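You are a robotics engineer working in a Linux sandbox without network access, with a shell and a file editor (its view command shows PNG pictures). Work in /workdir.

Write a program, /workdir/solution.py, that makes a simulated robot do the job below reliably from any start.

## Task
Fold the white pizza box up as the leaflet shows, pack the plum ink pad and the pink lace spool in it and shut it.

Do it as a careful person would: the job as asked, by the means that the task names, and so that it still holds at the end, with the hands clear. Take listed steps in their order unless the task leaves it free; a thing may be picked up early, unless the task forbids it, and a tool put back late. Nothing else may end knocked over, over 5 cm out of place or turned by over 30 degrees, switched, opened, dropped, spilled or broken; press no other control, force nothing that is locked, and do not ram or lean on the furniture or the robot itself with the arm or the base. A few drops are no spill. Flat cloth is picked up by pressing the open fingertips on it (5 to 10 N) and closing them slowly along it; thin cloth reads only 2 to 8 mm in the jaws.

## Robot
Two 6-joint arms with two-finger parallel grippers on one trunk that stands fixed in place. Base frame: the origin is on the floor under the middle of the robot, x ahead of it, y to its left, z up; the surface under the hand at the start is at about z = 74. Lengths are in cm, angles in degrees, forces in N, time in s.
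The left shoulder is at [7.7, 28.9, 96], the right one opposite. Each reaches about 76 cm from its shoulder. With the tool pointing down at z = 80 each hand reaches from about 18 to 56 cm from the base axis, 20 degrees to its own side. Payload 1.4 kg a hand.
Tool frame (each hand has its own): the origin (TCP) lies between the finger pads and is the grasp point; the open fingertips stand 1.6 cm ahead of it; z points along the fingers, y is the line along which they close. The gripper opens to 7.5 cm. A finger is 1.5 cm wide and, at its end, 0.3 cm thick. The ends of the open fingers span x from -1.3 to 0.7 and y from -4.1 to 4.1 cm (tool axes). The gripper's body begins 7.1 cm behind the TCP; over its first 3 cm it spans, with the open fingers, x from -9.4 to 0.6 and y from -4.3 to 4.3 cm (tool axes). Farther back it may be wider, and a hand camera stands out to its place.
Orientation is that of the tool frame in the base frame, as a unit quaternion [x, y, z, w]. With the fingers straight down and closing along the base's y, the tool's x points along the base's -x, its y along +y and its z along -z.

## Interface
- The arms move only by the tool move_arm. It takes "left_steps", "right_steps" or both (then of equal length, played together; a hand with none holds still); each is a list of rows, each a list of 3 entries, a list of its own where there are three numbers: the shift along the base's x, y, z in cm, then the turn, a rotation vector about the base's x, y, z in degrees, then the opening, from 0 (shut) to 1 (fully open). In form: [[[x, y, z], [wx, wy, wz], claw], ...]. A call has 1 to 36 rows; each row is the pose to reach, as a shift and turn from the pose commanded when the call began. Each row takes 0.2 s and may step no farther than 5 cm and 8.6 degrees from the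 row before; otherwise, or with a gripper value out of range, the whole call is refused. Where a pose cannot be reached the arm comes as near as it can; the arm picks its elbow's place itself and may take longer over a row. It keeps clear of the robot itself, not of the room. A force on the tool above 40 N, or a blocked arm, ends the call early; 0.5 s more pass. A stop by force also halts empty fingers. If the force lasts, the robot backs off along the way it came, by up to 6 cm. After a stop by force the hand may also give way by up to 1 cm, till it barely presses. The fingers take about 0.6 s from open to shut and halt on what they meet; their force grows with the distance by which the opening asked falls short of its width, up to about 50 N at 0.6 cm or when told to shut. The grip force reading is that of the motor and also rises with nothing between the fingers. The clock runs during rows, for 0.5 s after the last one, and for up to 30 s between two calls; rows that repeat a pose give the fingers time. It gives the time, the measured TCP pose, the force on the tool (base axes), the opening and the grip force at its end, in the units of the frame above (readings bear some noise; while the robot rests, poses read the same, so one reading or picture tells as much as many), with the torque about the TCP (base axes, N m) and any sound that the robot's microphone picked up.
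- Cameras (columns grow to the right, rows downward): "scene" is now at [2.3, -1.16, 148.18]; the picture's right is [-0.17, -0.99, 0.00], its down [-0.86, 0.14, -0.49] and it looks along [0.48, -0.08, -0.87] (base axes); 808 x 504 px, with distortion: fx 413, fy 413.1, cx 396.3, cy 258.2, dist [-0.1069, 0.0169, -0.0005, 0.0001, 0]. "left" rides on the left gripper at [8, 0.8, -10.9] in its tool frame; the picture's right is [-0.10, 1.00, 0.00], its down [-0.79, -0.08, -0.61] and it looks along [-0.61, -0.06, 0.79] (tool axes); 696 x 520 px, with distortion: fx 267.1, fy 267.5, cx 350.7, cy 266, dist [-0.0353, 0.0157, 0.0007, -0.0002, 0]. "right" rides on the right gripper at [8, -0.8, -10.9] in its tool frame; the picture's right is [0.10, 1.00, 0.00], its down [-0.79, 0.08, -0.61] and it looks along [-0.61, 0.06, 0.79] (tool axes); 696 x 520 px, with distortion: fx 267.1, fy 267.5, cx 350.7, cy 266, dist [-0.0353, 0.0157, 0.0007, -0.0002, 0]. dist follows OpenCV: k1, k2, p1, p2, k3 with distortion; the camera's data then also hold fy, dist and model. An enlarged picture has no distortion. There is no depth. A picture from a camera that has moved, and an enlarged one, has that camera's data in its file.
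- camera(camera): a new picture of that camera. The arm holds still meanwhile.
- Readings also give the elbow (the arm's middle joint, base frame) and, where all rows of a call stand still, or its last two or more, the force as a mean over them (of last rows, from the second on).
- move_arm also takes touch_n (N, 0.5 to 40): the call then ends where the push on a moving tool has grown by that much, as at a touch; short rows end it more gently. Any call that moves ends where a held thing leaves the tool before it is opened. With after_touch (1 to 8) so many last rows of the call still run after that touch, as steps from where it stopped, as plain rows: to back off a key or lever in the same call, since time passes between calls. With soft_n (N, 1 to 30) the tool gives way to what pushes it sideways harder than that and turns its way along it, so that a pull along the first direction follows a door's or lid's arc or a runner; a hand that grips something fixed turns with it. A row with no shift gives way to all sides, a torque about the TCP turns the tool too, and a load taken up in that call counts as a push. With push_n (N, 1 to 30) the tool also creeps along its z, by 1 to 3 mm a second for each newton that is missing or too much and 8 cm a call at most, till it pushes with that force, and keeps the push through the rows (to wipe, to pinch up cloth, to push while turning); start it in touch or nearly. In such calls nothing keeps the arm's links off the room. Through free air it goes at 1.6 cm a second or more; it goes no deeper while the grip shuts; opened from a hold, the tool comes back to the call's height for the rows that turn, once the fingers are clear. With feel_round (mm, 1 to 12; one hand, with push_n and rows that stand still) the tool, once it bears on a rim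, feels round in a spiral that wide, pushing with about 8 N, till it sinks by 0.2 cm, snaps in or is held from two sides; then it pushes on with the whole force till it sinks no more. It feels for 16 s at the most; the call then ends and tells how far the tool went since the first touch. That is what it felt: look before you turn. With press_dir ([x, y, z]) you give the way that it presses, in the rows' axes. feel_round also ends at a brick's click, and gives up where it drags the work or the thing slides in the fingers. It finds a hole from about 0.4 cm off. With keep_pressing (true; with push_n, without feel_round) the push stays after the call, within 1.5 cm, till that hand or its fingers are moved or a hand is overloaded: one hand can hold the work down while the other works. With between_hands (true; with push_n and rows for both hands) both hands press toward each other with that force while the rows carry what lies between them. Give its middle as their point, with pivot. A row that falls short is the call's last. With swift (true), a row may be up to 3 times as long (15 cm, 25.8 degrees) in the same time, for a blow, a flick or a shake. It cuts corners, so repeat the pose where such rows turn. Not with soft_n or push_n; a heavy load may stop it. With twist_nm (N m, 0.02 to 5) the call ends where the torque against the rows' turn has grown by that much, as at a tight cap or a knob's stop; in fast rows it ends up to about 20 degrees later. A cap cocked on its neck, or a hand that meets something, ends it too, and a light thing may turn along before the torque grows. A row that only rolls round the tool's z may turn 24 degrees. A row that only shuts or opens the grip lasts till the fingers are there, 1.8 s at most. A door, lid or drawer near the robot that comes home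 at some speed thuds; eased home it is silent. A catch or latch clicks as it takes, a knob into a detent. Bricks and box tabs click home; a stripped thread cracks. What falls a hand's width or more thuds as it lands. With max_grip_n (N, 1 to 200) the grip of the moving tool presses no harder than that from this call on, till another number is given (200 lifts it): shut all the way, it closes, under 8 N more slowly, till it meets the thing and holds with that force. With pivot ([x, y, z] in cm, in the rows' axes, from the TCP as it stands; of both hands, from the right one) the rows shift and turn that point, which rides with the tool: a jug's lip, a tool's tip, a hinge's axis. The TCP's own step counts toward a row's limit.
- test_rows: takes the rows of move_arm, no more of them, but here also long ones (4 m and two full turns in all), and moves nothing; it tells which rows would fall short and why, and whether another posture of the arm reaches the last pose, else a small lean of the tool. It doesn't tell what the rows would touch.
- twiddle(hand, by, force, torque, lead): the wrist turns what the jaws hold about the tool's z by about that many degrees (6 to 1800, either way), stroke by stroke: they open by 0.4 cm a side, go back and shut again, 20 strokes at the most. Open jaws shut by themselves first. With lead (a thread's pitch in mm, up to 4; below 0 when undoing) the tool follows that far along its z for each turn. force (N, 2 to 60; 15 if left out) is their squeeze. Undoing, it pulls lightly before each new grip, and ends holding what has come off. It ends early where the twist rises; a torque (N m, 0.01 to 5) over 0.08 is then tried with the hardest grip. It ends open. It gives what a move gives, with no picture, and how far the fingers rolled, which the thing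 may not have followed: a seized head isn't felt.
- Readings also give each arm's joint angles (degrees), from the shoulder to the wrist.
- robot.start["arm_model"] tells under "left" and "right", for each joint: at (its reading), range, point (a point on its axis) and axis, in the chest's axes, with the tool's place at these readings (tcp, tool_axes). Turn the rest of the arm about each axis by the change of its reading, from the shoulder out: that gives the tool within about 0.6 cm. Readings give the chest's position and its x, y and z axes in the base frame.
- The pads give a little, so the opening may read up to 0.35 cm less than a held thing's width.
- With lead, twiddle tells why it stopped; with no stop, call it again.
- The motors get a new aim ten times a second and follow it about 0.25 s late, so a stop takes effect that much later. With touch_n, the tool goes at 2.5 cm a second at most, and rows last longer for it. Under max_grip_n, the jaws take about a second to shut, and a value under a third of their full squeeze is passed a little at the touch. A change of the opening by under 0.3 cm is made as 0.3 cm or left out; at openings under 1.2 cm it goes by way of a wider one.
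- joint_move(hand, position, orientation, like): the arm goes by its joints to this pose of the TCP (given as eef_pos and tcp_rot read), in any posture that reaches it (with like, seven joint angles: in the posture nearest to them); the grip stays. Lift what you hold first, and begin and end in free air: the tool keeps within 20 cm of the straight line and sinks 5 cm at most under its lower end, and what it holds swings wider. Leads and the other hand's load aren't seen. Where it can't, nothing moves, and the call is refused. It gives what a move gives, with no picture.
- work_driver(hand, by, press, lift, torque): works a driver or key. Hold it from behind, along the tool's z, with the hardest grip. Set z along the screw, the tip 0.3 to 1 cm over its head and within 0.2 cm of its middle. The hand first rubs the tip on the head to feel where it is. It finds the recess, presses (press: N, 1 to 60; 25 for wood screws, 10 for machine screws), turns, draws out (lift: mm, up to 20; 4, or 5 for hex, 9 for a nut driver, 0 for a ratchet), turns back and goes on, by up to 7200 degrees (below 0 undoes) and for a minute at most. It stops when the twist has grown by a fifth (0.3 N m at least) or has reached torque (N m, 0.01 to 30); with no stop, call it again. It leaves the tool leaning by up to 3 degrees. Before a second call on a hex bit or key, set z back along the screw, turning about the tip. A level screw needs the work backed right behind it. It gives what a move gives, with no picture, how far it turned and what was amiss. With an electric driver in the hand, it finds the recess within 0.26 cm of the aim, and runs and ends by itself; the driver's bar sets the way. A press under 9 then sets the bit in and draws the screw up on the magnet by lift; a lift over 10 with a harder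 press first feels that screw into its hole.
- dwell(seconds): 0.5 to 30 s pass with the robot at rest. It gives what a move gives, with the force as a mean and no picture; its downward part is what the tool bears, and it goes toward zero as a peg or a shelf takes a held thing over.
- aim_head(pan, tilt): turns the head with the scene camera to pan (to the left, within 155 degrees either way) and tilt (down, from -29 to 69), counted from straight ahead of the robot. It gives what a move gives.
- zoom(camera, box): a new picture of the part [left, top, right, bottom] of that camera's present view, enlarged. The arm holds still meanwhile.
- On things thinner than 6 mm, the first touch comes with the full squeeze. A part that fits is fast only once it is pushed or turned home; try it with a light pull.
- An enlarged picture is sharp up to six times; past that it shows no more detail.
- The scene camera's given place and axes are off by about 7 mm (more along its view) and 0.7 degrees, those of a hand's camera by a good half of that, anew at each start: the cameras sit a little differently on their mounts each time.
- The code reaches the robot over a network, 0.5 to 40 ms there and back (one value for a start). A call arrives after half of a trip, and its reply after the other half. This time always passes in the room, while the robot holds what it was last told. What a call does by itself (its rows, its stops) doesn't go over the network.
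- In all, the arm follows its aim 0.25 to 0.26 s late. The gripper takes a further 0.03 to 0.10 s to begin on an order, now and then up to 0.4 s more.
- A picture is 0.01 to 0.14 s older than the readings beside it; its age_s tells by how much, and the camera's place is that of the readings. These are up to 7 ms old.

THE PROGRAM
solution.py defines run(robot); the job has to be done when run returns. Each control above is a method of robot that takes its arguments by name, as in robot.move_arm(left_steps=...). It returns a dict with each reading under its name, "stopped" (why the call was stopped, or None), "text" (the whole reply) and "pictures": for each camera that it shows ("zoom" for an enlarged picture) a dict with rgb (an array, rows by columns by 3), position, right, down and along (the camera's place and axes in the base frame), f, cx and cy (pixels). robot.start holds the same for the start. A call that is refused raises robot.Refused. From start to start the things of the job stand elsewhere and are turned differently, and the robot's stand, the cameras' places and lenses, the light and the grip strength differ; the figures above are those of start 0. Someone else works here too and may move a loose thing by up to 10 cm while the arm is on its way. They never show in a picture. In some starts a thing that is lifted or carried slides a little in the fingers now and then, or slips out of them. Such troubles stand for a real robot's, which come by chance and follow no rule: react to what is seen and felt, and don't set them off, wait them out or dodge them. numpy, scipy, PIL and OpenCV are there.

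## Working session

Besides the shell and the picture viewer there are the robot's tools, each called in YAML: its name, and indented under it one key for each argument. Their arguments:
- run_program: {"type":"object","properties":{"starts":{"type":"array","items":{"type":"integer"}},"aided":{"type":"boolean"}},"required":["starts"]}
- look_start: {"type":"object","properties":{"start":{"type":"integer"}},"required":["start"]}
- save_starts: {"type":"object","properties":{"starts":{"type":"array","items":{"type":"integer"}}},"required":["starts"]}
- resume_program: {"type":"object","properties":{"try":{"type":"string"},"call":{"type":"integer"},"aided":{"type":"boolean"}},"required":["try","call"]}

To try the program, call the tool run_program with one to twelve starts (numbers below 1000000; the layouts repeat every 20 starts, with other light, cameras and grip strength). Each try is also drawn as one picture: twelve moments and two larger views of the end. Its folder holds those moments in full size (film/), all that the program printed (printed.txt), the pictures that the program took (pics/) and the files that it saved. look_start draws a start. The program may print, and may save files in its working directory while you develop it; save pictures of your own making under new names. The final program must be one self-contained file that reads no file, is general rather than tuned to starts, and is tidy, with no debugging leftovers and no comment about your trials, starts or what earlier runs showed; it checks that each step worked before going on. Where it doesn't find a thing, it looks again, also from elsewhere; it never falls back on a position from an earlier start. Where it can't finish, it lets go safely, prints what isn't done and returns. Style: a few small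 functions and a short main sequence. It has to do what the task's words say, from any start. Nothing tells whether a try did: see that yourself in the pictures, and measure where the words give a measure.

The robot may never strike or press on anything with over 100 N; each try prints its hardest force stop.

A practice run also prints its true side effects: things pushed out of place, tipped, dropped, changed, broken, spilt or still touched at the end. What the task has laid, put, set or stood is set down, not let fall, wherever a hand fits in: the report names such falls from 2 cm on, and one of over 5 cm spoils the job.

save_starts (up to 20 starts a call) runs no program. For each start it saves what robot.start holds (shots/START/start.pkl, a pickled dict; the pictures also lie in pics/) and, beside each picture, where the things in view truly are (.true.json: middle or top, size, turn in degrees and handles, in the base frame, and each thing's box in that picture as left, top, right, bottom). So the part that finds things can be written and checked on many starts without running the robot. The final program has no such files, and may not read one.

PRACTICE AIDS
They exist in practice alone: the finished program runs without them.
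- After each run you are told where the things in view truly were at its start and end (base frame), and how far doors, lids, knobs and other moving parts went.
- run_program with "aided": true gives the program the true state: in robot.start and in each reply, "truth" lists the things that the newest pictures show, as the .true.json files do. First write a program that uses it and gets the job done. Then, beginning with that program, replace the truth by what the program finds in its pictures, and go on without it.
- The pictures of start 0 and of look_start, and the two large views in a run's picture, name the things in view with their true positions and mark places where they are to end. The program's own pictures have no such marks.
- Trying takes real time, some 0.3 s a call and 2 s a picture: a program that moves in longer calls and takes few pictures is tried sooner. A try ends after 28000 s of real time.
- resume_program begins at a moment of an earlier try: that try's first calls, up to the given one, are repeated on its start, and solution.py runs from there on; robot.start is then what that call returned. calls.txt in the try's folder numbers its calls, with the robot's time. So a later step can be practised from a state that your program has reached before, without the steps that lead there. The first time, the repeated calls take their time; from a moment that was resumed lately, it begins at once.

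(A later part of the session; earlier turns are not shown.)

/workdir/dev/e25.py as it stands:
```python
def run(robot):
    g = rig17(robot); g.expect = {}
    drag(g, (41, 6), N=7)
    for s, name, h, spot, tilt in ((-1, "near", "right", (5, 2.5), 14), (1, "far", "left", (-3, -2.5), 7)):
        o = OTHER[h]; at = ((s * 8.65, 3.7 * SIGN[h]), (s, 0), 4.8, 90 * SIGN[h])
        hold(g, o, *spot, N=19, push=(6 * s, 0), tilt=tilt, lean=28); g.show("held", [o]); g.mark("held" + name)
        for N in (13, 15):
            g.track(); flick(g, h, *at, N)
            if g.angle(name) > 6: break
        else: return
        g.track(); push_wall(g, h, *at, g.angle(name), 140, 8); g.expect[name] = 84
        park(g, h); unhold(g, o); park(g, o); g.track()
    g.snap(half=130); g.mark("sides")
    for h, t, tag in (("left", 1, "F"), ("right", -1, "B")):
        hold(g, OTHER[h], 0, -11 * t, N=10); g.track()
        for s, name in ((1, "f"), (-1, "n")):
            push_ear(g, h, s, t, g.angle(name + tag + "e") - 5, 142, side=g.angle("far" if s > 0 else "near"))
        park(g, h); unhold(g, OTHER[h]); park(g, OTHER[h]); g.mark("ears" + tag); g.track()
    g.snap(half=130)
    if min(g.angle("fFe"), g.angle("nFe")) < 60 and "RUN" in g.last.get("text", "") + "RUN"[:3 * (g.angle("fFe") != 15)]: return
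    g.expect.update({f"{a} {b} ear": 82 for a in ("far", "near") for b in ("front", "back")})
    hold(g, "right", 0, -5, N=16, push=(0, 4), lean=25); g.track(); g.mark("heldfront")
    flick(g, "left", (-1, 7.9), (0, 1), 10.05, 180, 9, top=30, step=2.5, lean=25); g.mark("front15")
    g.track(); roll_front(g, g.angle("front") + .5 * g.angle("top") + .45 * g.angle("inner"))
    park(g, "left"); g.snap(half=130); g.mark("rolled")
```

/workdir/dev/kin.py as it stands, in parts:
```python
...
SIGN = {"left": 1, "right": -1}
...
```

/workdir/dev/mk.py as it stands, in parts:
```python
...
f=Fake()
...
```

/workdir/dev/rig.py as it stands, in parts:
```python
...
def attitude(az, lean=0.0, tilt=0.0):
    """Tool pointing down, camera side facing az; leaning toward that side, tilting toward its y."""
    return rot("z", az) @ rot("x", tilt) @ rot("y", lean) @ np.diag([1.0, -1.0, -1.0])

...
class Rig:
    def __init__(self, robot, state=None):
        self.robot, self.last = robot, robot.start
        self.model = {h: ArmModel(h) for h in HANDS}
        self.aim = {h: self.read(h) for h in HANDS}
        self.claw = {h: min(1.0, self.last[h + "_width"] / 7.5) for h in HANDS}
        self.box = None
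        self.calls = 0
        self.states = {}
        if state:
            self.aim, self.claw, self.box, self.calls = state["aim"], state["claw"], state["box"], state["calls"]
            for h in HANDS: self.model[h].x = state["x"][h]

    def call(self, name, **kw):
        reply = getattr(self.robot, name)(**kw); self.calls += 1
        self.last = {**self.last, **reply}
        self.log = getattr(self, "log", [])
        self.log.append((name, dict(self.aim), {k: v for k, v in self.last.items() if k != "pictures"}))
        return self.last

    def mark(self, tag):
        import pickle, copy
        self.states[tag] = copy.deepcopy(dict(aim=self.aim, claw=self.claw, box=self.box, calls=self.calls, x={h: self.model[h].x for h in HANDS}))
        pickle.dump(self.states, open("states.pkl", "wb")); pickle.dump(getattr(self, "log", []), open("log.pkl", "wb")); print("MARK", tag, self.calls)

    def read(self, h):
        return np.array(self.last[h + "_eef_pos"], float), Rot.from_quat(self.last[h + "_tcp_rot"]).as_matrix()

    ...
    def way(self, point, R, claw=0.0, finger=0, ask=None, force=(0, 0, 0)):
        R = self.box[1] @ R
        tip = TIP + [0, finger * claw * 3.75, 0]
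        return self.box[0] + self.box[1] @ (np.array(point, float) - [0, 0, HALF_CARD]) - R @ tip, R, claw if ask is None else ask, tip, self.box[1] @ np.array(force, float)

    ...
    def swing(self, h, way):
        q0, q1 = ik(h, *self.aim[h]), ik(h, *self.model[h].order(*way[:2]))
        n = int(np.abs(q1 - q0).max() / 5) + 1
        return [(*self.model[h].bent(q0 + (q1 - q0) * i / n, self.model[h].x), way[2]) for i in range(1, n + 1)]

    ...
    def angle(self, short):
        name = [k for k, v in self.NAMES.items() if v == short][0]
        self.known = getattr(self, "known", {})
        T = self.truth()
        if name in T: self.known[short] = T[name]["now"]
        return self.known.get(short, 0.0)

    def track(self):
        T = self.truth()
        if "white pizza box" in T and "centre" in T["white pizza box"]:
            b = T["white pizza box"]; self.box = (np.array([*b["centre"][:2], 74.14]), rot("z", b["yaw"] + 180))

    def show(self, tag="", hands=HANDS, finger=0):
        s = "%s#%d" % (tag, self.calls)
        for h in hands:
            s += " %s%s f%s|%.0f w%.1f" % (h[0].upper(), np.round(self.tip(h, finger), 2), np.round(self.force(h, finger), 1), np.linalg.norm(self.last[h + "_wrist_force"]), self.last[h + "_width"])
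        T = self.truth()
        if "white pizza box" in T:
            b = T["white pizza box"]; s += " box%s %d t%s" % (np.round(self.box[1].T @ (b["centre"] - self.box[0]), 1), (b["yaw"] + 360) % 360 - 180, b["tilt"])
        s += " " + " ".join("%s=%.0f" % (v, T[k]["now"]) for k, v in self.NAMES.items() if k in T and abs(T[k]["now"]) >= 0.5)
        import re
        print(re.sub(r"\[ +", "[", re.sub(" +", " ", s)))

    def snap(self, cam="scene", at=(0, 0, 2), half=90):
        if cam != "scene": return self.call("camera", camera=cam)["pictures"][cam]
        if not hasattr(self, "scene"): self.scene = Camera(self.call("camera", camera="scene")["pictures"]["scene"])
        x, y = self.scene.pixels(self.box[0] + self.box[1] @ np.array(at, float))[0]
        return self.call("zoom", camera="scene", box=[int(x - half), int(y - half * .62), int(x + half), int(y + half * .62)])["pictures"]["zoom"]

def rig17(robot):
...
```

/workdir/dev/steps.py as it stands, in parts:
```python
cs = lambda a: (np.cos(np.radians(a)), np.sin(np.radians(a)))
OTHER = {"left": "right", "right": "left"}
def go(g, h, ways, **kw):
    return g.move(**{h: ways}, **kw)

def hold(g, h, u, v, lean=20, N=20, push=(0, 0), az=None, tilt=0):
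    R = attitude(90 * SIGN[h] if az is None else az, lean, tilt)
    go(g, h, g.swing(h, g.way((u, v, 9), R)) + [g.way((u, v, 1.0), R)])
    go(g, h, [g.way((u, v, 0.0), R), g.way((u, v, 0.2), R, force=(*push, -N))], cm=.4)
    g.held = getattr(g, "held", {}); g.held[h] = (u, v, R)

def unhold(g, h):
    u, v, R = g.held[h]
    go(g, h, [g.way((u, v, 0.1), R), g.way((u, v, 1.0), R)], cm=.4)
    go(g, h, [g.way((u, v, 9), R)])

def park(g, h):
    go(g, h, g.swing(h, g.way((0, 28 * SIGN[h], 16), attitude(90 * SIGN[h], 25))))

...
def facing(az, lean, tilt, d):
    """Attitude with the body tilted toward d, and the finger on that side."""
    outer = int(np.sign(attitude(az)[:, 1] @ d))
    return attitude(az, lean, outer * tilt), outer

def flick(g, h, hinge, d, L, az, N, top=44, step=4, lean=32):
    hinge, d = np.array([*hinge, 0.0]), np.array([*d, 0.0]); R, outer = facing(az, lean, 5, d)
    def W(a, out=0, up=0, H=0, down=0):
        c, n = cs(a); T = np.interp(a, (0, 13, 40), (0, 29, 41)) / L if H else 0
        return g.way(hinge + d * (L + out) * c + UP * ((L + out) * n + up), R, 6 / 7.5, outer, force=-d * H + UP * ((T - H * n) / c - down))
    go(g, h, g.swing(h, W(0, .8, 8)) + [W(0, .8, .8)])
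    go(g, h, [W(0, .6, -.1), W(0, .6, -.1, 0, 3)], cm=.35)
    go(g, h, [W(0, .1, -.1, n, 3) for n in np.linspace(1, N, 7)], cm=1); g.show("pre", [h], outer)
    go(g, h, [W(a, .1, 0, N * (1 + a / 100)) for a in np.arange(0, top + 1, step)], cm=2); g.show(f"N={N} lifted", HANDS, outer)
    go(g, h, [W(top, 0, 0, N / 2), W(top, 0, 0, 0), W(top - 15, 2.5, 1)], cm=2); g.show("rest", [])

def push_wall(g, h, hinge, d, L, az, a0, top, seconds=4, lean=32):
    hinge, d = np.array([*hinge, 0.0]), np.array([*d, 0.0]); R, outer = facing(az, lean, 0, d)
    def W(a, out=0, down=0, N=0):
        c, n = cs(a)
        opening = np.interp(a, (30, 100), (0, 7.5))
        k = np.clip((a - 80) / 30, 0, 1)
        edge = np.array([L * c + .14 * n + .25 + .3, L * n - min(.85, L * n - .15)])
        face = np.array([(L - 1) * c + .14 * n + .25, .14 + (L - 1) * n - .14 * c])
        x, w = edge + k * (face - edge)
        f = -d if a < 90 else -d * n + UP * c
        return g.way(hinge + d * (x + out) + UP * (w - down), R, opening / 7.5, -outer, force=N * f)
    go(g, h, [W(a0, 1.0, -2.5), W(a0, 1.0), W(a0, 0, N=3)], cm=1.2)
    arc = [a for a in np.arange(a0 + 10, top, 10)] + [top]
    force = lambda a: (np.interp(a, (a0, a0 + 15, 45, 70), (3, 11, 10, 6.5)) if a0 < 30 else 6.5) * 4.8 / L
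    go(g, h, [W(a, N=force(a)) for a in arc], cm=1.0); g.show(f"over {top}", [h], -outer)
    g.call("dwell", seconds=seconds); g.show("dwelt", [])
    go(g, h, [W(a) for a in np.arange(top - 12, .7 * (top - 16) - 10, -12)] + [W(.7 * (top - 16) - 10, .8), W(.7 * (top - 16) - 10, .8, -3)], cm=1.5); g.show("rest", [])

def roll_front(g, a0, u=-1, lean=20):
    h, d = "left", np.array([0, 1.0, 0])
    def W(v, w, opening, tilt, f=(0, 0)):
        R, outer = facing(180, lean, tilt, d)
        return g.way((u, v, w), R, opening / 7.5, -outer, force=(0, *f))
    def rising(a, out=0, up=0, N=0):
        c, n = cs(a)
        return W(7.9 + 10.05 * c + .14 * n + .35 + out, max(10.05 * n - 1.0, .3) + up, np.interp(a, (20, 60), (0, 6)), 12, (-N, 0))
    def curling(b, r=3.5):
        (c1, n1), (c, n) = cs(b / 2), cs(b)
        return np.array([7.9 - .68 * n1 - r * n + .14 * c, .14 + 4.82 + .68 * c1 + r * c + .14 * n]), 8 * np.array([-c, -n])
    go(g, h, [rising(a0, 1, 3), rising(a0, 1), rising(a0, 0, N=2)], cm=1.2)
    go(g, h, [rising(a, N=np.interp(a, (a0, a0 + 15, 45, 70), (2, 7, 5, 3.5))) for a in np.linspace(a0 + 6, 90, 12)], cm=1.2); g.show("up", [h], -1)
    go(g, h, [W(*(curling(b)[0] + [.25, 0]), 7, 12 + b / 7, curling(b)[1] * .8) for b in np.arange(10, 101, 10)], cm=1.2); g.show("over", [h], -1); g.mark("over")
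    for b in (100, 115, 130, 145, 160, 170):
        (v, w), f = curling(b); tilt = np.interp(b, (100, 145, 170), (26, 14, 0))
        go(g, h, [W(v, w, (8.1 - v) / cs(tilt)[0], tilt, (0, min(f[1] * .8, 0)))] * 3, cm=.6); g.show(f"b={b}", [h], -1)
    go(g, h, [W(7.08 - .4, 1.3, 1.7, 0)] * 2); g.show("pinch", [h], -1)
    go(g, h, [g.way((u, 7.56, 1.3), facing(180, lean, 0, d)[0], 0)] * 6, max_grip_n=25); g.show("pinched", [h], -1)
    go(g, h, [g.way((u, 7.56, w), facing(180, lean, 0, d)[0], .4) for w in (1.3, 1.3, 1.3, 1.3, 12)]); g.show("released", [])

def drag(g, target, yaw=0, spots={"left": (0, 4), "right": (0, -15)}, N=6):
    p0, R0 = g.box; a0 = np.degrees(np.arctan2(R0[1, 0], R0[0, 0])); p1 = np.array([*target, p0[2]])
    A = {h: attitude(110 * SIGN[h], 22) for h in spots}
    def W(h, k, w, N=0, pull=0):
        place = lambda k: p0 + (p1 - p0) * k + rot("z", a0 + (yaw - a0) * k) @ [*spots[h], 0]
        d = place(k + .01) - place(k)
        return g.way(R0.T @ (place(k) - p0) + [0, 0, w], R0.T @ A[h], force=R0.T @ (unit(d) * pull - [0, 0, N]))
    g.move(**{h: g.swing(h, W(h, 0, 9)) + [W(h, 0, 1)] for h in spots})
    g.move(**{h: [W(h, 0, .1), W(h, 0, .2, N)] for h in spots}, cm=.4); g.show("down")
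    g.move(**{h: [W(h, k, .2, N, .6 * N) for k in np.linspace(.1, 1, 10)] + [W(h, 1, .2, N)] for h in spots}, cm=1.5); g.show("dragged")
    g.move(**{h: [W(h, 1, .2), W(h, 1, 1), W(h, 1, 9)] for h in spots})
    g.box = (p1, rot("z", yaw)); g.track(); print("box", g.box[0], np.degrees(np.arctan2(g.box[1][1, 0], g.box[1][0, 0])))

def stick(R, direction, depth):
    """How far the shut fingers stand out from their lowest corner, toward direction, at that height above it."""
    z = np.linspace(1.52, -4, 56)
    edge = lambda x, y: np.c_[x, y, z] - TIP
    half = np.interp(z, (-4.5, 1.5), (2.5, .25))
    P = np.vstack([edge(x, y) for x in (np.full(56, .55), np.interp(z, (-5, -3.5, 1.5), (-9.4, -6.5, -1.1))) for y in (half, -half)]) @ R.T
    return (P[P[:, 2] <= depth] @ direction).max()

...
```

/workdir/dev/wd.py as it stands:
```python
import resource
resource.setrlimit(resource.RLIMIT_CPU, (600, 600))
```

```bash
cd /workdir; python3 - <<'EOF'
s=open('/workdir/dev/steps.py').read()
s=s.replace("top=44, step=4, lean=32","top=44, step=4, lean=38").replace("seconds=4, lean=32):\n    hinge","seconds=4, lean=38):\n    hinge")
s=s.replace("[W(0, .6, -.1), W(0, .6, -.1, 0, 3)]","[W(0, .6, 0), W(0, .6, 0, 0, 4)]").replace("[W(0, .1, -.1, n, 3) for","[W(0, .1, 0, n, 4) for")
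open('/workdir/dev/steps.py','w').write(s)
s=open('/workdir/dev/e25.py').read()
a=s.index('    for s, name, h'); b=s.index('    g.snap(half=130); g.mark("sides")')
s=s[:a]+'''    for s, name, h, spot, tilt, jobs in ((-1, "near", "right", (7, 0), 12, "f"), (1, "far", "left", (-6.5, 0), 10, "fp"), (-1, "near", "right", (2.5, 1), 6, "p")):
        o = OTHER[h]; at = ((s * 8.65, .3 * SIGN[h]), (s, 0), 4.8, 90 * SIGN[h])
        hold(g, o, *spot, N=19, push=(6 * s, 0), tilt=tilt, lean=38); g.show("held", [o]); g.mark("held" + name + jobs)
        if "f" in jobs:
            for N in (13, 15):
                g.track(); flick(g, h, *at, N)
                if g.angle(name) > 6: break
            else: return
            g.expect[name] = 20
        if "p" in jobs:
            g.track(); push_wall(g, h, *at, g.angle(name), 140, 8); g.expect[name] = 84
        go(g, h, [g.way((s * 12, 4 * SIGN[h], 11), attitude(90 * SIGN[h], 35))]); park(g, h); unhold(g, o); g.track()
    park(g, o)
'''+s[b:]
s=s.replace('''    if min(g.angle("fFe"), g.angle("nFe")) < 60 and "RUN" in g.last.get("text", "") + "RUN"[:3 * (g.angle("fFe") != 15)]: return''','''    if min(g.angle("fFe"), g.angle("nFe")) < 60 and g.angle("fFe") != 15: return''')
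open('/workdir/dev/e25.py','w').write(s)
EOF
timeout 120 python3 dev/mk.py e25.py 006_start17 ready
```

```text
resume call 4
dry ok, rows 857
flick:436<run:524 {'arms': (1.2, '')}
hold:409<run:521 {'arms': (1.2, '')}
hold:410<run:521 {'arms': (1.7, '')}
push_wall:450<run:529 {'arms': (1.9, '')}
push_wall:453<run:529 {'arms': (0.7, '')}
push_wall:455<run:529 {'arms': (1.6, '')}
hold:410<run:541 {'rbox': (0.3, 'near back ear/1')}
```

resume_program:
  try: "006_start17"
  call: 4
  aided: true

```text
start 17: the program ran to its end; ended at 220 s after 72 calls; force stops 0; side effects: none; picture: runs/036_start17/film.png
truly, at the start (base frame, cm): white pizza box middle [36.2, 5.1, 74.1], turned 178.0 degrees; plum ink pad middle [47.3, 34.3, 74.8], turned -69.0 degrees; white pizza box inside top [36.2, 4.9, 74.3], turned 178.0 degrees; pink lace spool middle [47.8, -30.7, 74.9], turned -83.0 degrees; white pizza box wall top middle [36.7, 18.2, 74.1], turned to -0.0 degrees (shut 90.0, open 0.0); white pizza box front wall middle [36.6, 15.4, 74.1], turned to -0.0 degrees (shut 90.0, open 0.0); white pizza box inner wall middle [36.8, 20.9, 74.1], turned to 0.0 degrees (shut 90.0, open 0.0); white pizza box lid middle [35.5, -15.0, 74.1], turned to 0.0 degrees (shut 90.0, open 0.0); white pizza box back wall middle [35.8, -5.2, 74.1], turned to -0.0 degrees (shut 90.0, open 0.0); white pizza box right lid wing middle [25.4, -14.9, 74.1], turned to 0.0 degrees (shut 90.0, open 0.0); white pizza box right back ear middle [24.8, -4.8, 74.1], turned to 0.0 degrees (shut 90.0, open 0.0); white pizza box right front ear middle [25.5, 16.0, 74.1], turned to -0.0 degrees (shut 90.0, open 0.0); white pizza box left front ear middle [47.6, 15.2, 74.1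], turned to -0.0 degrees (shut 90.0, open 0.0); white pizza box lid flap middle [35.1, -24.3, 74.1], turned to 0.0 degrees (shut 90.0, open 0.0); white pizza box left lid wing middle [45.5, -15.7, 74.1], turned to 0.0 degrees (shut 90.0, open 0.0); white pizza box left back ear middle [46.9, -5.6, 74.1], turned to 0.0 degrees (shut 90.0, open 0.0)
truly, at the end (base frame, cm): white pizza box middle [41.1, 7.2, 74.2], turned -180.0 degrees; plum ink pad middle [47.3, 34.3, 74.8], turned -69.0 degrees; white pizza box inside top [41.1, 7.0, 74.3], turned -180.0 degrees; pink lace spool middle [47.8, -30.7, 74.9], turned -83.0 degrees; white pizza box lid flap middle [41.3, -22.3, 74.2], turned to 0.1 degrees (shut 90.0, open 0.0); white pizza box lid middle [41.2, -12.9, 74.1], turned to 0.0 degrees (shut 90.0, open 0.0); white pizza box inner wall middle [41.0, 23.0, 74.2], turned to 0.8 degrees (shut 90.0, open 0.0); white pizza box right lid wing middle [31.2, -13.3, 74.2], turned to 0.1 degrees (shut 90.0, open 0.0); white pizza box wall top middle [41.0, 20.3, 74.2], turned to 0.0 degrees (shut 90.0, open 0.0); white pizza box left lid wing middle [51.3, -13.1, 74.2], turned to 0.1 degrees (shut 90.0, open 0.0); white pizza box left front ear middle [49.8, 17.8, 76.5], turned to 1.5 degrees (shut 90.0, open 0.0); white pizza box front wall middle [41.0, 17.5, 74.2], turned to 0.1 degrees (shut 90.0, open 0.0); white pizza box right front ear middle [32.0, 17.6, 76.5], turned to 0.2 degrees (shut 90.0, open 0.0); white pizza box right back ear middle [32.2, -3.1, 76.5], turned to 1.2 degrees (shut 90.0, open 0.0); white pizza box back wall middle [41.2, -3.1, 74.2], turned to -0.0 degrees (shut 90.0, open 0.0); white pizza box left back ear middle [49.9, -3.0,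 76.5], turned to 2.7 degrees (shut 90.0, open 0.0)
truly, parts that move: white pizza box wall top turns from 90 (shut) to 0 (open) degrees: -0 at the start, -0 to 1 on the way, 0 at the end; white pizza box front wall turns from 90 (shut) to 0 (open) degrees: -0 at the start, -0.5 to 0.1 on the way, 0.1 at the end; white pizza box inner wall turns from 90 (shut) to 0 (open) degrees: 0 at the start, 0 to 1.1 on the way, 0.8 at the end; white pizza box lid turns from 90 (shut) to 0 (open) degrees: 0 at the start, 0 to 0.1 on the way, 0 at the end; white pizza box back wall turns from 90 (shut) to 0 (open) degrees: -0 at the start, -0.2 to 0.1 on the way, -0 at the end; white pizza box right lid wing turns from 90 (shut) to 0 (open) degrees: 0 at the start, 0 to 0.1 on the way, 0.1 at the end; white pizza box right back ear turns from 90 (shut) to 0 (open) degrees: 0 at the start, -6.9 to 1.9 on the way, 1.2 at the end; white pizza box right front ear turns from 90 (shut) to 0 (open) degrees: -0 at the start, -6.9 to 0.6 on the way, 0.2 at the end
down#6 L[0.11 3.98 0.32] f[0.6 -0.8 -10. ]|11 w0.0 R[0.01 -14.87 0.4 ] f[0.6 0.7 -11.8]|14 w0.0 box[0. 0. -0.] -2 t0 
dragged#7 L[4.53 5.25 0.3 ] f[0.9 -1.3 -10.3]|9 w0.0 R[4.77 -14.02 0.38] f[1.4 1. -12.7]|12 w0.0 box[3.7 0.9 -0. ] -1 t0 
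box [39.9   5.9  74.14] -1.0000000000000029
held#10 L[6.78 -0.07 0.03] f[-6.2 1.8 -16.4]|20 w0.0 box[-0.1 -0. -0. ] -1 t0 
MARK heldnearf 10
pre#13 R[-13.51 -0.83 0.01] f[12.9 5.8 -12.3]|19 w6.1 box[0. 0. -0.] -1 t0 
N=13 lifted#14 L[7.09 0.11 0.04] f[-6.4 0.7 -17.6]|21 w0.0 R[-11.64 -0.48 3.49] f[17.9 2.7 -10. ]|21 w6.2 box[0.4 0.3 -0. ] -2 t0 near=48
rest#15 box[0.4 0.3 -0. ] -2 t0 near=20
held#21 R[-6.07 0.16 0.37] f[5.2 -0.9 -18.4]|22 w0.0 box[0.2 0.1 -0. ] -2 t0 near=20
MARK heldfarfp 21
pre#24 L[13.8 -0.17 0.01] f[-14.3 2.5 -1.6]|13 w6.1 box[-0. 0.1 -0. ] -2 t0 near=20
N=13 lifted#25 L[11.69 -0.38 3.92] f[-17.3 -0.3 -10.4]|20 w6.1 R[-6.28 0.05 0.38] f[5.2 -0.9 -18.4]|22 w0.0 box[-0. 0.1 -0. ] -2 t0 far=56 near=20
rest#26 box[-0. 0.1 -0. ] -2 t0 far=23 near=20
over 140#28 L[5.79 0.31 3.05] f[-3.2 -2.3 -9. ]|11 w7.4 box[0. 0. -0.] -2 t0 far=141 near=20 fFe=-11 fBe=-11
dwelt#29 box[0. 0. -0.] -2 t0 far=143 near=20 fFe=-19 fBe=-19
rest#30 box[0. 0. -0.] -2 t0 far=84 near=20 fFe=-7 fBe=-7
held#36 L[2.09 1.05 0.09] f[-6.1 0.9 -17.5]|20 w0.0 box[-0.3 0.1 -0. ] -2 t0 far=84 near=20 fFe=-7 fBe=-7
MARK heldnearp 36
over 140#38 R[-5.55 -0.18 3.08] f[4.3 2.1 -9.2]|9 w7.5 box[0.4 0.1 -0. ] -2 t0 far=84 near=137 fFe=-7 nFe=-4 fBe=-7 nBe=-4
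dwelt#39 box[0.3 0.1 -0. ] -2 t0 far=84 near=138 fFe=-7 nFe=-7 fBe=-7 nBe=-7
rest#40 box[0.3 0.1 -0. ] -2 t0 far=84 near=81 fFe=-7 nFe=-1 fBe=-7 nBe=-1
MARK sides 47
ear 142#51 L[7.13 5.86 3.28] f[-1.6 -1.5 -1.2]|5 w0.0 box[0. 0. -0.] -2 t0 far=124 near=81 fBe=-7 nBe=-1 top=1 inner=1
rest#53 box[-0.1 -0. 0.1] -1 t0 far=84 near=81 fFe=2 fBe=-7 nBe=-1 front=-0 inner=1
ear 142#55 L[-7.29 6.31 2.99] f[2.5 -2.6 -4.3]|7 w0.0 box[0. 0. -0.] -2 t0 far=84 near=123 fBe=-7 nBe=-1 top=1 inner=1
rest#57 box[0.1 0. 0.1] -2 t0 far=84 near=81 nFe=1 fBe=-7 nBe=-1 inner=1
MARK earsF 61
ear 142#65 R[6.67 -5.96 3.22] f[-1.3 1.5 -1.4]|5 w0.0 box[-0.6 0.3 -0. ] -5 t0 far=112 near=81 fFe=2 nFe=1 fBe=3 nBe=-1 inner=1
rest#67 box[-0.9 0.3 0.1] -6 t0 far=84 near=81 fFe=2 nFe=1 fBe=3 nBe=-1 inner=1
ear 142#69 R[-7.24 -6.73 2.9 ] f[2.1 2.5 -3.4]|6 w0.0 box[0.3 0.7 -0. ] -1 t0 far=84 near=117 fFe=2 fBe=3 nBe=2 inner=1
rest#71 box[0.6 0.6 0.1] 0 t0 far=84 near=81 fFe=2 fBe=3 nBe=1 inner=1
MARK earsB 75
```

```bash
cd /workdir
python3 - <<'EOF'
s=open('/workdir/dev/steps.py').read()
a=s.index('def stick')
s=s[:a]+'''def twist_ear(g, h, s, top=142, side=84, seconds=6):
    t = SIGN[h]
    def W(a, opening, up=0, wall=89):
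        c, n = cs(a); e = np.array([-s * n, t * c, 0]); az = np.degrees(np.arctan2(e[1], e[0]))
        R, r = (attitude(az, 20), 4.7) if s > 0 else (attitude(az + 180, 0), 3.0)
        return g.way(np.array([s * (8.65 + 2.3 * cs(wall)[0]), t * 7.58, 2.4 + up]) + r * e, R, opening / 7.5)
    a0 = 0 if s > 0 else 15
    go(g, h, g.swing(h, W(a0, 5, 5, side)) + [W(a0, 5, 0, side)])
    go(g, h, [W(a0, 0, 0, side)] * 5, max_grip_n=20); g.show("grip", [h])
    go(g, h, [W(a, 0) for a in np.linspace(a0, top, 19)], deg=8); g.show(f"ear {top}", [h])
    g.call("dwell", seconds=seconds)
    go(g, h, [W(a, 0) for a in np.linspace(top, 88, 8)] + [W(88, 2.5)] * 4 + [W(88, 2.5, 5)], deg=8); g.show("rest", [])
'''
open('/workdir/dev/steps.py','w').write(s)
EOF
cat > dev/e26.py <<'EOF'
def run(robot):
    g = rig17(robot); g.expect = {"far": 84, "near": 84}
    for h, t, tag in (("left", 1, "F"), ("right", -1, "B")):
        hold(g, OTHER[h], 0, -11 * t, N=8, lean=30)
        for s, name in ((1, "far"), (-1, "near")):
            g.track(); twist_ear(g, h, s, side=g.angle(name))
            g.expect[f"{name} {'front' if t > 0 else 'back'} ear"] = 84
        park(g, h); unhold(g, OTHER[h]); park(g, OTHER[h]); g.mark("ears" + tag); g.track()
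    g.snap(half=130)
    if min(g.angle("fFe"), g.angle("nFe")) < 60 and g.angle("fFe") != 15: return
    hold(g, "right", 0, -4.5, N=16, push=(0, 4), lean=25); g.track(); g.mark("heldfront")
    flick(g, "left", (0, 7.9), (0, 1), 10.05, 180, 9, top=30, step=2.5, lean=25); g.mark("front15")
    g.track(); roll_front(g, g.angle("front") + .5 * g.angle("top") + .45 * g.angle("inner"))
    park(g, "left"); g.snap(half=130); g.mark("rolled")
EOF
timeout 120 python3 dev/mk.py e26.py 036_start17 sides
```

```text
resume call 47
dry ok, rows 516
twist_ear:498<run:511 {'rjoint': (2.2, [38.0, 28.0, 112.0, 41.0, 89.0, 116.0])}
twist_ear:499<run:511 {'rjoint': (2.2, [38.0, 31.0, 113.0, 36.0, 89.0, 116.0])}
twist_ear:500<run:511 {'rjoint': (2.4, [38.0, 32.0, 113.0, 36.0, 89.0, 116.0])}
hold:410<run:516 {'rbox': (0.4, 'near back ear/1')}
```

```bash
cd /workdir; sed -i 's/a0 = 0 if s > 0 else 15/a0 = 0 if s > 0 else 22/' dev/steps.py; timeout 120 python3 dev/mk.py e26.py 036_start17 sides
```

```text
resume call 47
dry ok, rows 513
hold:410<run:516 {'rbox': (0.4, 'near back ear/1')}
```

resume_program:
  try: "036_start17"
  call: 47
  aided: true

```text
start 17: the program ran to its end; ended at 302 s after 55 calls; force stops 0; side effects: kit box is still touched; picture: runs/037_start17/film.png
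truly, at the start (base frame, cm): white pizza box middle [36.2, 5.1, 74.1], turned 178.0 degrees; plum ink pad middle [47.3, 34.3, 74.8], turned -69.0 degrees; white pizza box inside top [36.2, 4.9, 74.3], turned 178.0 degrees; pink lace spool middle [47.8, -30.7, 74.9], turned -83.0 degrees; white pizza box wall top middle [36.7, 18.2, 74.1], turned to -0.0 degrees (shut 90.0, open 0.0); white pizza box front wall middle [36.6, 15.4, 74.1], turned to -0.0 degrees (shut 90.0, open 0.0); white pizza box inner wall middle [36.8, 20.9, 74.1], turned to 0.0 degrees (shut 90.0, open 0.0); white pizza box lid middle [35.5, -15.0, 74.1], turned to 0.0 degrees (shut 90.0, open 0.0); white pizza box back wall middle [35.8, -5.2, 74.1], turned to -0.0 degrees (shut 90.0, open 0.0); white pizza box right lid wing middle [25.4, -14.9, 74.1], turned to 0.0 degrees (shut 90.0, open 0.0); white pizza box right back ear middle [24.8, -4.8, 74.1], turned to 0.0 degrees (shut 90.0, open 0.0); white pizza box right front ear middle [25.5, 16.0, 74.1], turned to -0.0 degrees (shut 90.0, open 0.0); white pizza box left front ear middle [47.6, 15.2, 74.1], turned to -0.0 degrees (shut 90.0, open 0.0); white pizza box lid flap middle [35.1, -24.3, 74.1], turned to 0.0 degrees (shut 90.0, open 0.0); white pizza box left lid wing middle [45.5, -15.7, 74.1], turned to 0.0 degrees (shut 90.0, open 0.0); white pizza box left back ear middle [46.9, -5.6, 74.1], turned to 0.0 degrees (shut 90.0, open 0.0)
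truly, at the end (base frame, cm): white pizza box middle [40.1, 6.7, 74.1], turned 178.0 degrees; plum ink pad middle [47.3, 34.3, 74.8], turned -69.0 degrees; white pizza box inside top [40.1, 6.6, 74.3], turned 178.0 degrees; pink lace spool middle [47.8, -30.7, 74.9], turned -83.0 degrees; white pizza box back wall middle [39.8, -3.6, 74.1], turned to 0.0 degrees (shut 90.0, open 0.0); white pizza box right back ear middle [33.6, -1.0, 76.9], turned to 82.8 degrees (shut 90.0, open 0.0); white pizza box left back ear middle [46.1, -1.3, 76.8], turned to 82.4 degrees (shut 90.0, open 0.0); white pizza box right side middle [31.1, 7.0, 76.5], turned to 81.7 degrees (shut 90.0, open 0.0); white pizza box left side middle [49.0, 6.5, 76.6], turned to 84.8 degrees (shut 90.0, open 0.0); white pizza box right front ear middle [34.2, 14.8, 76.9], turned to 83.1 degrees (shut 90.0, open 0.0); white pizza box left front ear middle [46.3, 14.5, 76.8], turned to 82.8 degrees (shut 90.0, open 0.0); white pizza box front wall middle [40.4, 17.1, 74.2], turned to 0.8 degrees (shut 90.0, open 0.0); white pizza box lid middle [39.6, -13.4, 74.1], turned to -0.0 degrees (shut 90.0, open 0.0); white pizza box wall top middle [40.5, 19.8, 74.4], turned to 23.3 degrees (shut 90.0, open 0.0); white pizza box right lid wing middle [29.5, -13.4, 74.2], turned to 0.1 degrees (shut 90.0, open 0.0); white pizza box left lid wing middle [49.6, -14.0, 74.2], turned to 0.1 degrees (shut 90.0, open 0.0)
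truly, parts that move: white pizza box wall top turns from 90 (shut) to 0 (open) degrees: -0 at the start, -0 to 52.8 on the way, 23.3 at the end; white pizza box front wall turns from 90 (shut) to 0 (open) degrees: -0 at the start, -0 to 0.8 on the way, 0.8 at the end; white pizza box inner wall turns from 90 (shut) to 0 (open) degrees: 0 at the start, -0.9 to 15 on the way, 2.1 at the end; white pizza box lid turns from 90 (shut) to 0 (open) degrees: 0 at the start, -0.2 to 0 on the way, -0 at the end; white pizza box back wall turns from 90 (shut) to 0 (open) degrees: -0 at the start, -0.7 to -0 on the way, 0 at the end; white pizza box right lid wing turns from 90 (shut) to 0 (open) degrees: 0 at the start, 0 to 0.1 on the way, 0.1 at the end; white pizza box right back ear turns from 90 (shut) to 0 (open) degrees: 0 at the start, -6.9 to 141.2 on the way, 82.8 at the end; white pizza box right front ear turns from 90 (shut) to 0 (open) degrees: -0 at the start, -6.9 to 141.4 on the way, 83.1 at the end
e=-1
ear 142#68 R[5.77 -3.94 2.49] f[-0.1 -0.1 -1. ]|10 w0.2 box[0.1 0. 0.1] -1 t0 far=90 near=82 fFe=83 nFe=83 fBe=141 nBe=-1
rest#70 box[0.1 0. -0. ] -1 t0 far=85 near=82 fFe=83 nFe=83 fBe=82 nBe=-1
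grip#72 R[-7.87 -10.46 2.46] f[-0.2 0.6 -1.6]|2 w0.2 box[-0.3 -0.1 0.1] -2 t1 far=85 near=90 fFe=83 nFe=83 fBe=82 nBe=23 front=0 back=-1
ear 142#73 R[-6.83 -5.09 2.37] f[0.1 -0.3 0.2]|2 w0.3 box[-0.2 -0.1 0.1] -2 t0 far=85 near=89 fFe=83 nFe=83 fBe=82 nBe=141
rest#75 box[-0.2 -0.1 -0. ] -2 t0 far=85 near=82 fFe=83 nFe=83 fBe=82 nBe=83
MARK earsB 79
MARK heldfront 83
pre#86 L[-0.12 17.94 0.05] f[2. -8.9 -8.3]|12 w6.1 box[0. 0. -0.] -2 t0 far=85 near=82 fFe=83 nFe=83 fBe=82 nBe=83
N=9 lifted#87 L[-0.2 14.87 4.98] f[-0.1 -6.8 -0.8]|8 w6.1 R[-0.29 -4.34 0.31] f[0.4 4. -17.6]|20 w0.0 box[0. 0. -0.] -2 t0 far=85 near=82 fFe=83 nFe=83 fBe=82 nBe=83 top=53 inner=15
rest#88 box[0. 0. -0.] -2 t0 far=85 near=82 fFe=83 nFe=83 fBe=82 nBe=83 top=22
MARK front15 88
up#90 L[-1.09 7.28 9.52] f[0.5 -0.8 -1.4]|3 w6.0 box[-0. 0.1 -0. ] -2 t0 far=85 near=82 fFe=83 nFe=83 fBe=82 nBe=83 front=1 top=23 inner=2
over#91 L[-2. 5.67 3.63] f[1.1 -2.9 -3.6]|2 w7.0 box[-0. 0.1 -0. ] -2 t0 far=85 near=82 fFe=83 nFe=83 fBe=82 nBe=83 front=1 top=23 inner=2
MARK over 91
b=100#92 L[-2.26 5.27 3.61] f[-0.1 0.1 0.5]|1 w4.6 box[-0. 0.1 -0. ] -2 t0 far=85 near=82 fFe=83 nFe=83 fBe=82 nBe=83 front=1 top=23 inner=2
b=115#93 L[-2.03 5.05 3.11] f[0.1 -0.1 -0.9]|2 w4.3 box[-0. 0.1 -0. ] -2 t0 far=85 near=82 fFe=83 nFe=83 fBe=82 nBe=83 front=1 top=23 inner=2
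b=130#94 L[-1.94 5.22 2.47] f[-0. 0.2 -0.7]|4 w3.8 box[-0. 0.1 -0. ] -2 t0 far=85 near=82 fFe=83 nFe=83 fBe=82 nBe=83 front=1 top=23 inner=2
b=145#95 L[-1.61 5.55 2.07] f[0.5 -0.8 -2.8]|3 w3.2 box[-0. 0.1 -0. ] -2 t0 far=85 near=82 fFe=83 nFe=83 fBe=82 nBe=83 front=1 top=23 inner=2
b=160#96 L[-1.36 6.11 1.68] f[0.1 0. -1. ]|2 w2.2 box[-0. 0.1 -0. ] -2 t0 far=85 near=82 fFe=83 nFe=83 fBe=82 nBe=83 front=1 top=23 inner=2
b=170#97 L[-1.25 6.59 1.56] f[0.6 -0.3 -2.1]|3 w1.6 box[-0. 0.1 -0. ] -2 t0 far=85 near=82 fFe=83 nFe=83 fBe=82 nBe=83 front=1 top=23 inner=2
pinch#98 L[-1.13 6.73 1.22] f[-0.3 0.3 1.3]|2 w1.6 box[-0. 0.1 -0. ] -2 t0 far=85 near=82 fFe=83 nFe=83 fBe=82 nBe=83 front=1 top=23 inner=2
pinched#99 L[-1. 7.52 1.3 ] f[0. 0.1 0. ]|2 w0.0 box[-0. 0.1 -0. ] -2 t0 far=85 near=82 fFe=83 nFe=83 fBe=82 nBe=83 front=1 top=23 inner=2
released#100 box[-0. 0.1 -0. ] -2 t0 far=85 near=82 fFe=83 nFe=83 fBe=82 nBe=83 front=1 top=23 inner=2
MARK rolled 102
```

```bash
cd /workdir
python3 - <<'EOF'
s=open('/workdir/dev/steps.py').read()
a=s.index('def roll_front'); b=s.index('def drag')
s=s[:a]+'''def front_way(g, v, w, opening, tilt, side, f=(0, 0), u=-1, lean=20):
    R, outer = facing(180, lean, tilt, np.array([0, 1.0, 0]))
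    return g.way((u, v, w), R, opening / 7.5, side * outer, force=(0, *f))

def lift_front(g):
    h = "left"; W = lambda v, w, f=(0, 0): front_way(g, v, w, 7.5, 30, 1, f)
    go(g, h, [W(19.5, 4), W(19.5, .5), W(17.5, .5), W(16.3, .5, (-2, 0))], cm=1.2); g.show("under", [h], 1)
    def rising(a):
        c, n = cs(a); r = np.interp(a, (13, 45), (9.7, 9.3))
        return W(7.9 + r * c - 1.0, r * n - 1.7, 4.5 * np.array([-cs(a + 20)[1], cs(a + 20)[0]]))
    for part in (np.arange(15, 36, 5), np.arange(40, 71, 6), np.arange(76, 101, 6)):
        go(g, h, [rising(a) for a in part], cm=1.2); g.show("up", [h], 1)
    go(g, h, [W(9, 7.5), W(13, 8), W(14, 12)], cm=1.5); g.show("rest", [])

def roll_front(g):
    h = "left"; W = lambda v, w, opening, tilt, f=(0, 0): front_way(g, v, w, opening, tilt, -1, f)
    def curling(b, r=3.5):
        (c1, n1), (c, n) = cs(b / 2), cs(b)
        return np.array([7.9 - .68 * n1 - r * n + .14 * c, .14 + 4.82 + .68 * c1 + r * c + .14 * n]), 8 * np.array([-c, -n])
    go(g, h, [W(14, 12, 7, 20), W(14, 7, 7, 20)])
    go(g, h, [W(10.5, 7.2, 7, 20, (-2, 0))] + [W(*(curling(b)[0] + [.25, 0]), 7, 20 + b / 16, curling(b)[1] * .8) for b in np.arange(50, 101, 10)], cm=1.2); g.show("over", [h], -1); g.mark("over")
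    for b in (100, 115, 130, 145, 160, 170):
        (v, w), f = curling(b); tilt = np.interp(b, (100, 145, 170), (26, 14, 0))
        go(g, h, [W(v, w, (8.1 - v) / cs(tilt)[0], tilt, (0, min(f[1] * .8, 0)))] * 3, cm=.6); g.show(f"b={b}", [h], -1)
    go(g, h, [W(7.08 - .4, 1.3, 1.7, 0)] * 2); g.show("pinch", [h], -1)
    go(g, h, [front_way(g, 7.56, 1.3, 0, 0, 0)] * 6, max_grip_n=25); g.show("pinched", [h], -1)
    go(g, h, [front_way(g, 7.56, w, 3, 0, 0) for w in (1.3, 1.3, 1.3, 1.3, 12)]); g.show("released", [])

'''+s[b:]
open('/workdir/dev/steps.py','w').write(s)
s=open('/workdir/dev/rig.py').read()
s=s.replace('''if k in T and abs(T[k]["now"]) >= 0.5)''','''if k in T and abs(T[k]["now"] - self.told.get(k, 0)) >= 1.5)
        self.told.update({k: T[k]["now"] for k in self.NAMES if k in T and abs(T[k]["now"] - self.told.get(k, 0)) >= 1.5})''').replace("        self.states = {}\n","        self.states = {}; self.told = {}\n")
open('/workdir/dev/rig.py','w').write(s)
EOF
cat > dev/e27.py <<'EOF'
def run(robot):
    g = rig17(robot); g.expect = {"far": 84, "near": 84, **{f"{a} {b} ear": 82 for a in ("far", "near") for b in ("front", "back")}}
    g.track(); lift_front(g); g.mark("lifted")
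    if g.angle("front") < 25 and g.angle("front") != 15: return
    g.track(); roll_front(g)
    park(g, "left"); g.snap(half=130); g.mark("rolled")
EOF
timeout 120 python3 dev/mk.py e27.py 037_start17 front15
```

```text
resume call 88
dry ok, rows 121
lift_front:469<run:516 {'arms': (1.2, '')}
lift_front:470<run:516 {'arms': (1.9, '')}
```

resume_program:
  try: "037_start17"
  call: 88
  aided: true

```text
start 17: the program ran to its end; ended at 308 s after 19 calls; force stops 1, the hardest at 40 N; side effects: kit box is still touched; picture: runs/038_start17/film.png
truly, at the start (base frame, cm): white pizza box middle [36.2, 5.1, 74.1], turned 178.0 degrees; plum ink pad middle [47.3, 34.3, 74.8], turned -69.0 degrees; white pizza box inside top [36.2, 4.9, 74.3], turned 178.0 degrees; pink lace spool middle [47.8, -30.7, 74.9], turned -83.0 degrees; white pizza box wall top middle [36.7, 18.2, 74.1], turned to -0.0 degrees (shut 90.0, open 0.0); white pizza box front wall middle [36.6, 15.4, 74.1], turned to -0.0 degrees (shut 90.0, open 0.0); white pizza box inner wall middle [36.8, 20.9, 74.1], turned to 0.0 degrees (shut 90.0, open 0.0); white pizza box lid middle [35.5, -15.0, 74.1], turned to 0.0 degrees (shut 90.0, open 0.0); white pizza box back wall middle [35.8, -5.2, 74.1], turned to -0.0 degrees (shut 90.0, open 0.0); white pizza box right lid wing middle [25.4, -14.9, 74.1], turned to 0.0 degrees (shut 90.0, open 0.0); white pizza box right back ear middle [24.8, -4.8, 74.1], turned to 0.0 degrees (shut 90.0, open 0.0); white pizza box right front ear middle [25.5, 16.0, 74.1], turned to -0.0 degrees (shut 90.0, open 0.0); white pizza box left front ear middle [47.6, 15.2, 74.1], turned to -0.0 degrees (shut 90.0, open 0.0); white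 pizza box lid flap middle [35.1, -24.3, 74.1], turned to 0.0 degrees (shut 90.0, open 0.0); white pizza box left lid wing middle [45.5, -15.7, 74.1], turned to 0.0 degrees (shut 90.0, open 0.0); white pizza box left back ear middle [46.9, -5.6, 74.1], turned to 0.0 degrees (shut 90.0, open 0.0)
truly, at the end (base frame, cm): white pizza box middle [40.2, 5.2, 74.1], turned 178.0 degrees; plum ink pad middle [47.3, 34.3, 74.8], turned -69.0 degrees; white pizza box inside top [40.2, 5.1, 74.3], turned 178.0 degrees; pink lace spool middle [47.8, -30.7, 74.9], turned -83.0 degrees; white pizza box back wall middle [39.8, -5.1, 74.1], turned to 0.0 degrees (shut 90.0, open 0.0); white pizza box right back ear middle [33.5, -2.5, 77.0], turned to 82.5 degrees (shut 90.0, open 0.0); white pizza box left back ear middle [46.2, -2.9, 76.9], turned to 82.2 degrees (shut 90.0, open 0.0); white pizza box right side middle [31.2, 5.6, 76.5], turned to 80.6 degrees (shut 90.0, open 0.0); white pizza box left side middle [49.2, 4.9, 76.5], turned to 82.4 degrees (shut 90.0, open 0.0); white pizza box right front ear middle [34.3, 13.4, 77.0], turned to 83.0 degrees (shut 90.0, open 0.0); white pizza box left front ear middle [46.6, 12.9, 76.9], turned to 82.9 degrees (shut 90.0, open 0.0); white pizza box front wall middle [40.6, 15.1, 75.6], turned to 36.8 degrees (shut 90.0, open 0.0); white pizza box wall top middle [40.7, 17.1, 77.3], turned to 23.2 degrees (shut 90.0, open 0.0); white pizza box lid middle [39.5, -14.9, 74.1], turned to -0.0 degrees (shut 90.0, open 0.0); white pizza box inner wall middle [40.7, 18.4, 79.7], turned to 2.0 degrees (shut 90.0, open 0.0); white pizza box right lid wing middle [29.4, -14.8, 74.2], turned to 0.1 degrees (shut 90.0, open 0.0)
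truly, parts that move: white pizza box wall top turns from 90 (shut) to 0 (open) degrees: -0 at the start, -0 to 52.8 on the way, 23.2 at the end; white pizza box front wall turns from 90 (shut) to 0 (open) degrees: -0 at the start, -0 to 74.7 on the way, 36.8 at the end; white pizza box inner wall turns from 90 (shut) to 0 (open) degrees: 0 at the start, -0.4 to 15 on the way, 2 at the end; white pizza box lid turns from 90 (shut) to 0 (open) degrees: 0 at the start, -0.2 to 0 on the way, -0 at the end; white pizza box back wall turns from 90 (shut) to 0 (open) degrees: -0 at the start, -0.7 to 0.1 on the way, 0 at the end; white pizza box right lid wing turns from 90 (shut) to 0 (open) degrees: 0 at the start, 0 to 0.1 on the way, 0.1 at the end; white pizza box right back ear turns from 90 (shut) to 0 (open) degrees: 0 at the start, -1.1 to 141.2 on the way, 82.5 at the end; white pizza box right front ear turns from 90 (shut) to 0 (open) degrees: -0 at the start, -1.1 to 141.4 on the way, 83 at the end
under#89 L[-1.19 16.05 0.49] f[-0.4 -0.7 2.2]|4 w7.5 box[0. 0. -0.] -2 t0 far=85 near=82 fFe=83 nFe=83 fBe=82 nBe=83 top=25 inner=2
up#90 L[-1.05 13.73 3.83] f[-2.5 1.5 7.2]|6 w7.5 box[0. 0. -0.] -2 t0 front=19 top=37 inner=6
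up#91 L[-1.1 9.32 7.27] f[-0.3 -1.7 0.4]|6 w7.5 box[0. 0. -0.] -2 t0 fFe=85 front=66
STOPPED stopped in row 5 (left hand): the force on the tool passed its limit at 40 N (the readings are from after the stop) (hand on the other arm); the commanded pose is now the measured one []
up#92 L[-1.09 7.79 7.87] f[0. 0. 0.]|11 w7.5 box[0.1 -0.1 -0. ] -2 t0 far=83 fFe=87 nFe=86 front=75 top=34
rest#93 box[0.1 -0.1 -0. ] -2 t0 fFe=83 nFe=83 front=37 top=23 inner=2
MARK lifted 93
over#95 L[-2.3 5.19 3.4 ] f[-2.7 8.5 9.9]|4 w6.9 box[0. 0. -0.] -2 t0 
MARK over 95
b=100#96 L[-2.43 6.21 2.93] f[-1.6 -0. 6.6]|5 w4.7 box[0. -0.2 -0. ] -1 t0 front=42 top=27
b=115#97 L[-2.41 6.38 2.44] f[0.6 -3.9 0.4]|11 w4.4 box[0. -0.3 -0. ] -1 t0 top=31
b=130#98 L[-2.43 7.1 1.73] f[0.7 -5.3 -0.7]|11 w3.8 box[0. -0.5 -0. ] -1 t0 front=37 top=39 inner=4
b=145#99 L[-2.34 7.64 1.25] f[0.3 -4.8 1.4]|11 w3.1 box[0. -0.9 -0. ] -2 t0 top=42
b=160#100 L[-2.12 7.66 1.54] f[2.9 -5.3 -6.5]|16 w2.3 box[0. -1.3 -0. ] -2 t0 front=44 inner=2
b=170#101 L[-2.2 7.57 1.7 ] f[4.7 -4.7 -12. ]|22 w2.1 box[0. -1.3 -0. ] -2 t0 front=51 top=41
pinch#102 L[-2.12 7.62 1.71] f[6.9 -5.5 -18.3]|25 w2.1 box[0. -1.3 -0. ] -2 t0 
pinched#103 L[-2.17 7.63 1.7 ] f[7. -5.4 -18.6]|25 w2.1 box[0. -1.3 -0. ] -2 t0 inner=1
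released#104 box[0. -1.3 -0. ] -2 t0 front=37 top=23
MARK rolled 107
```

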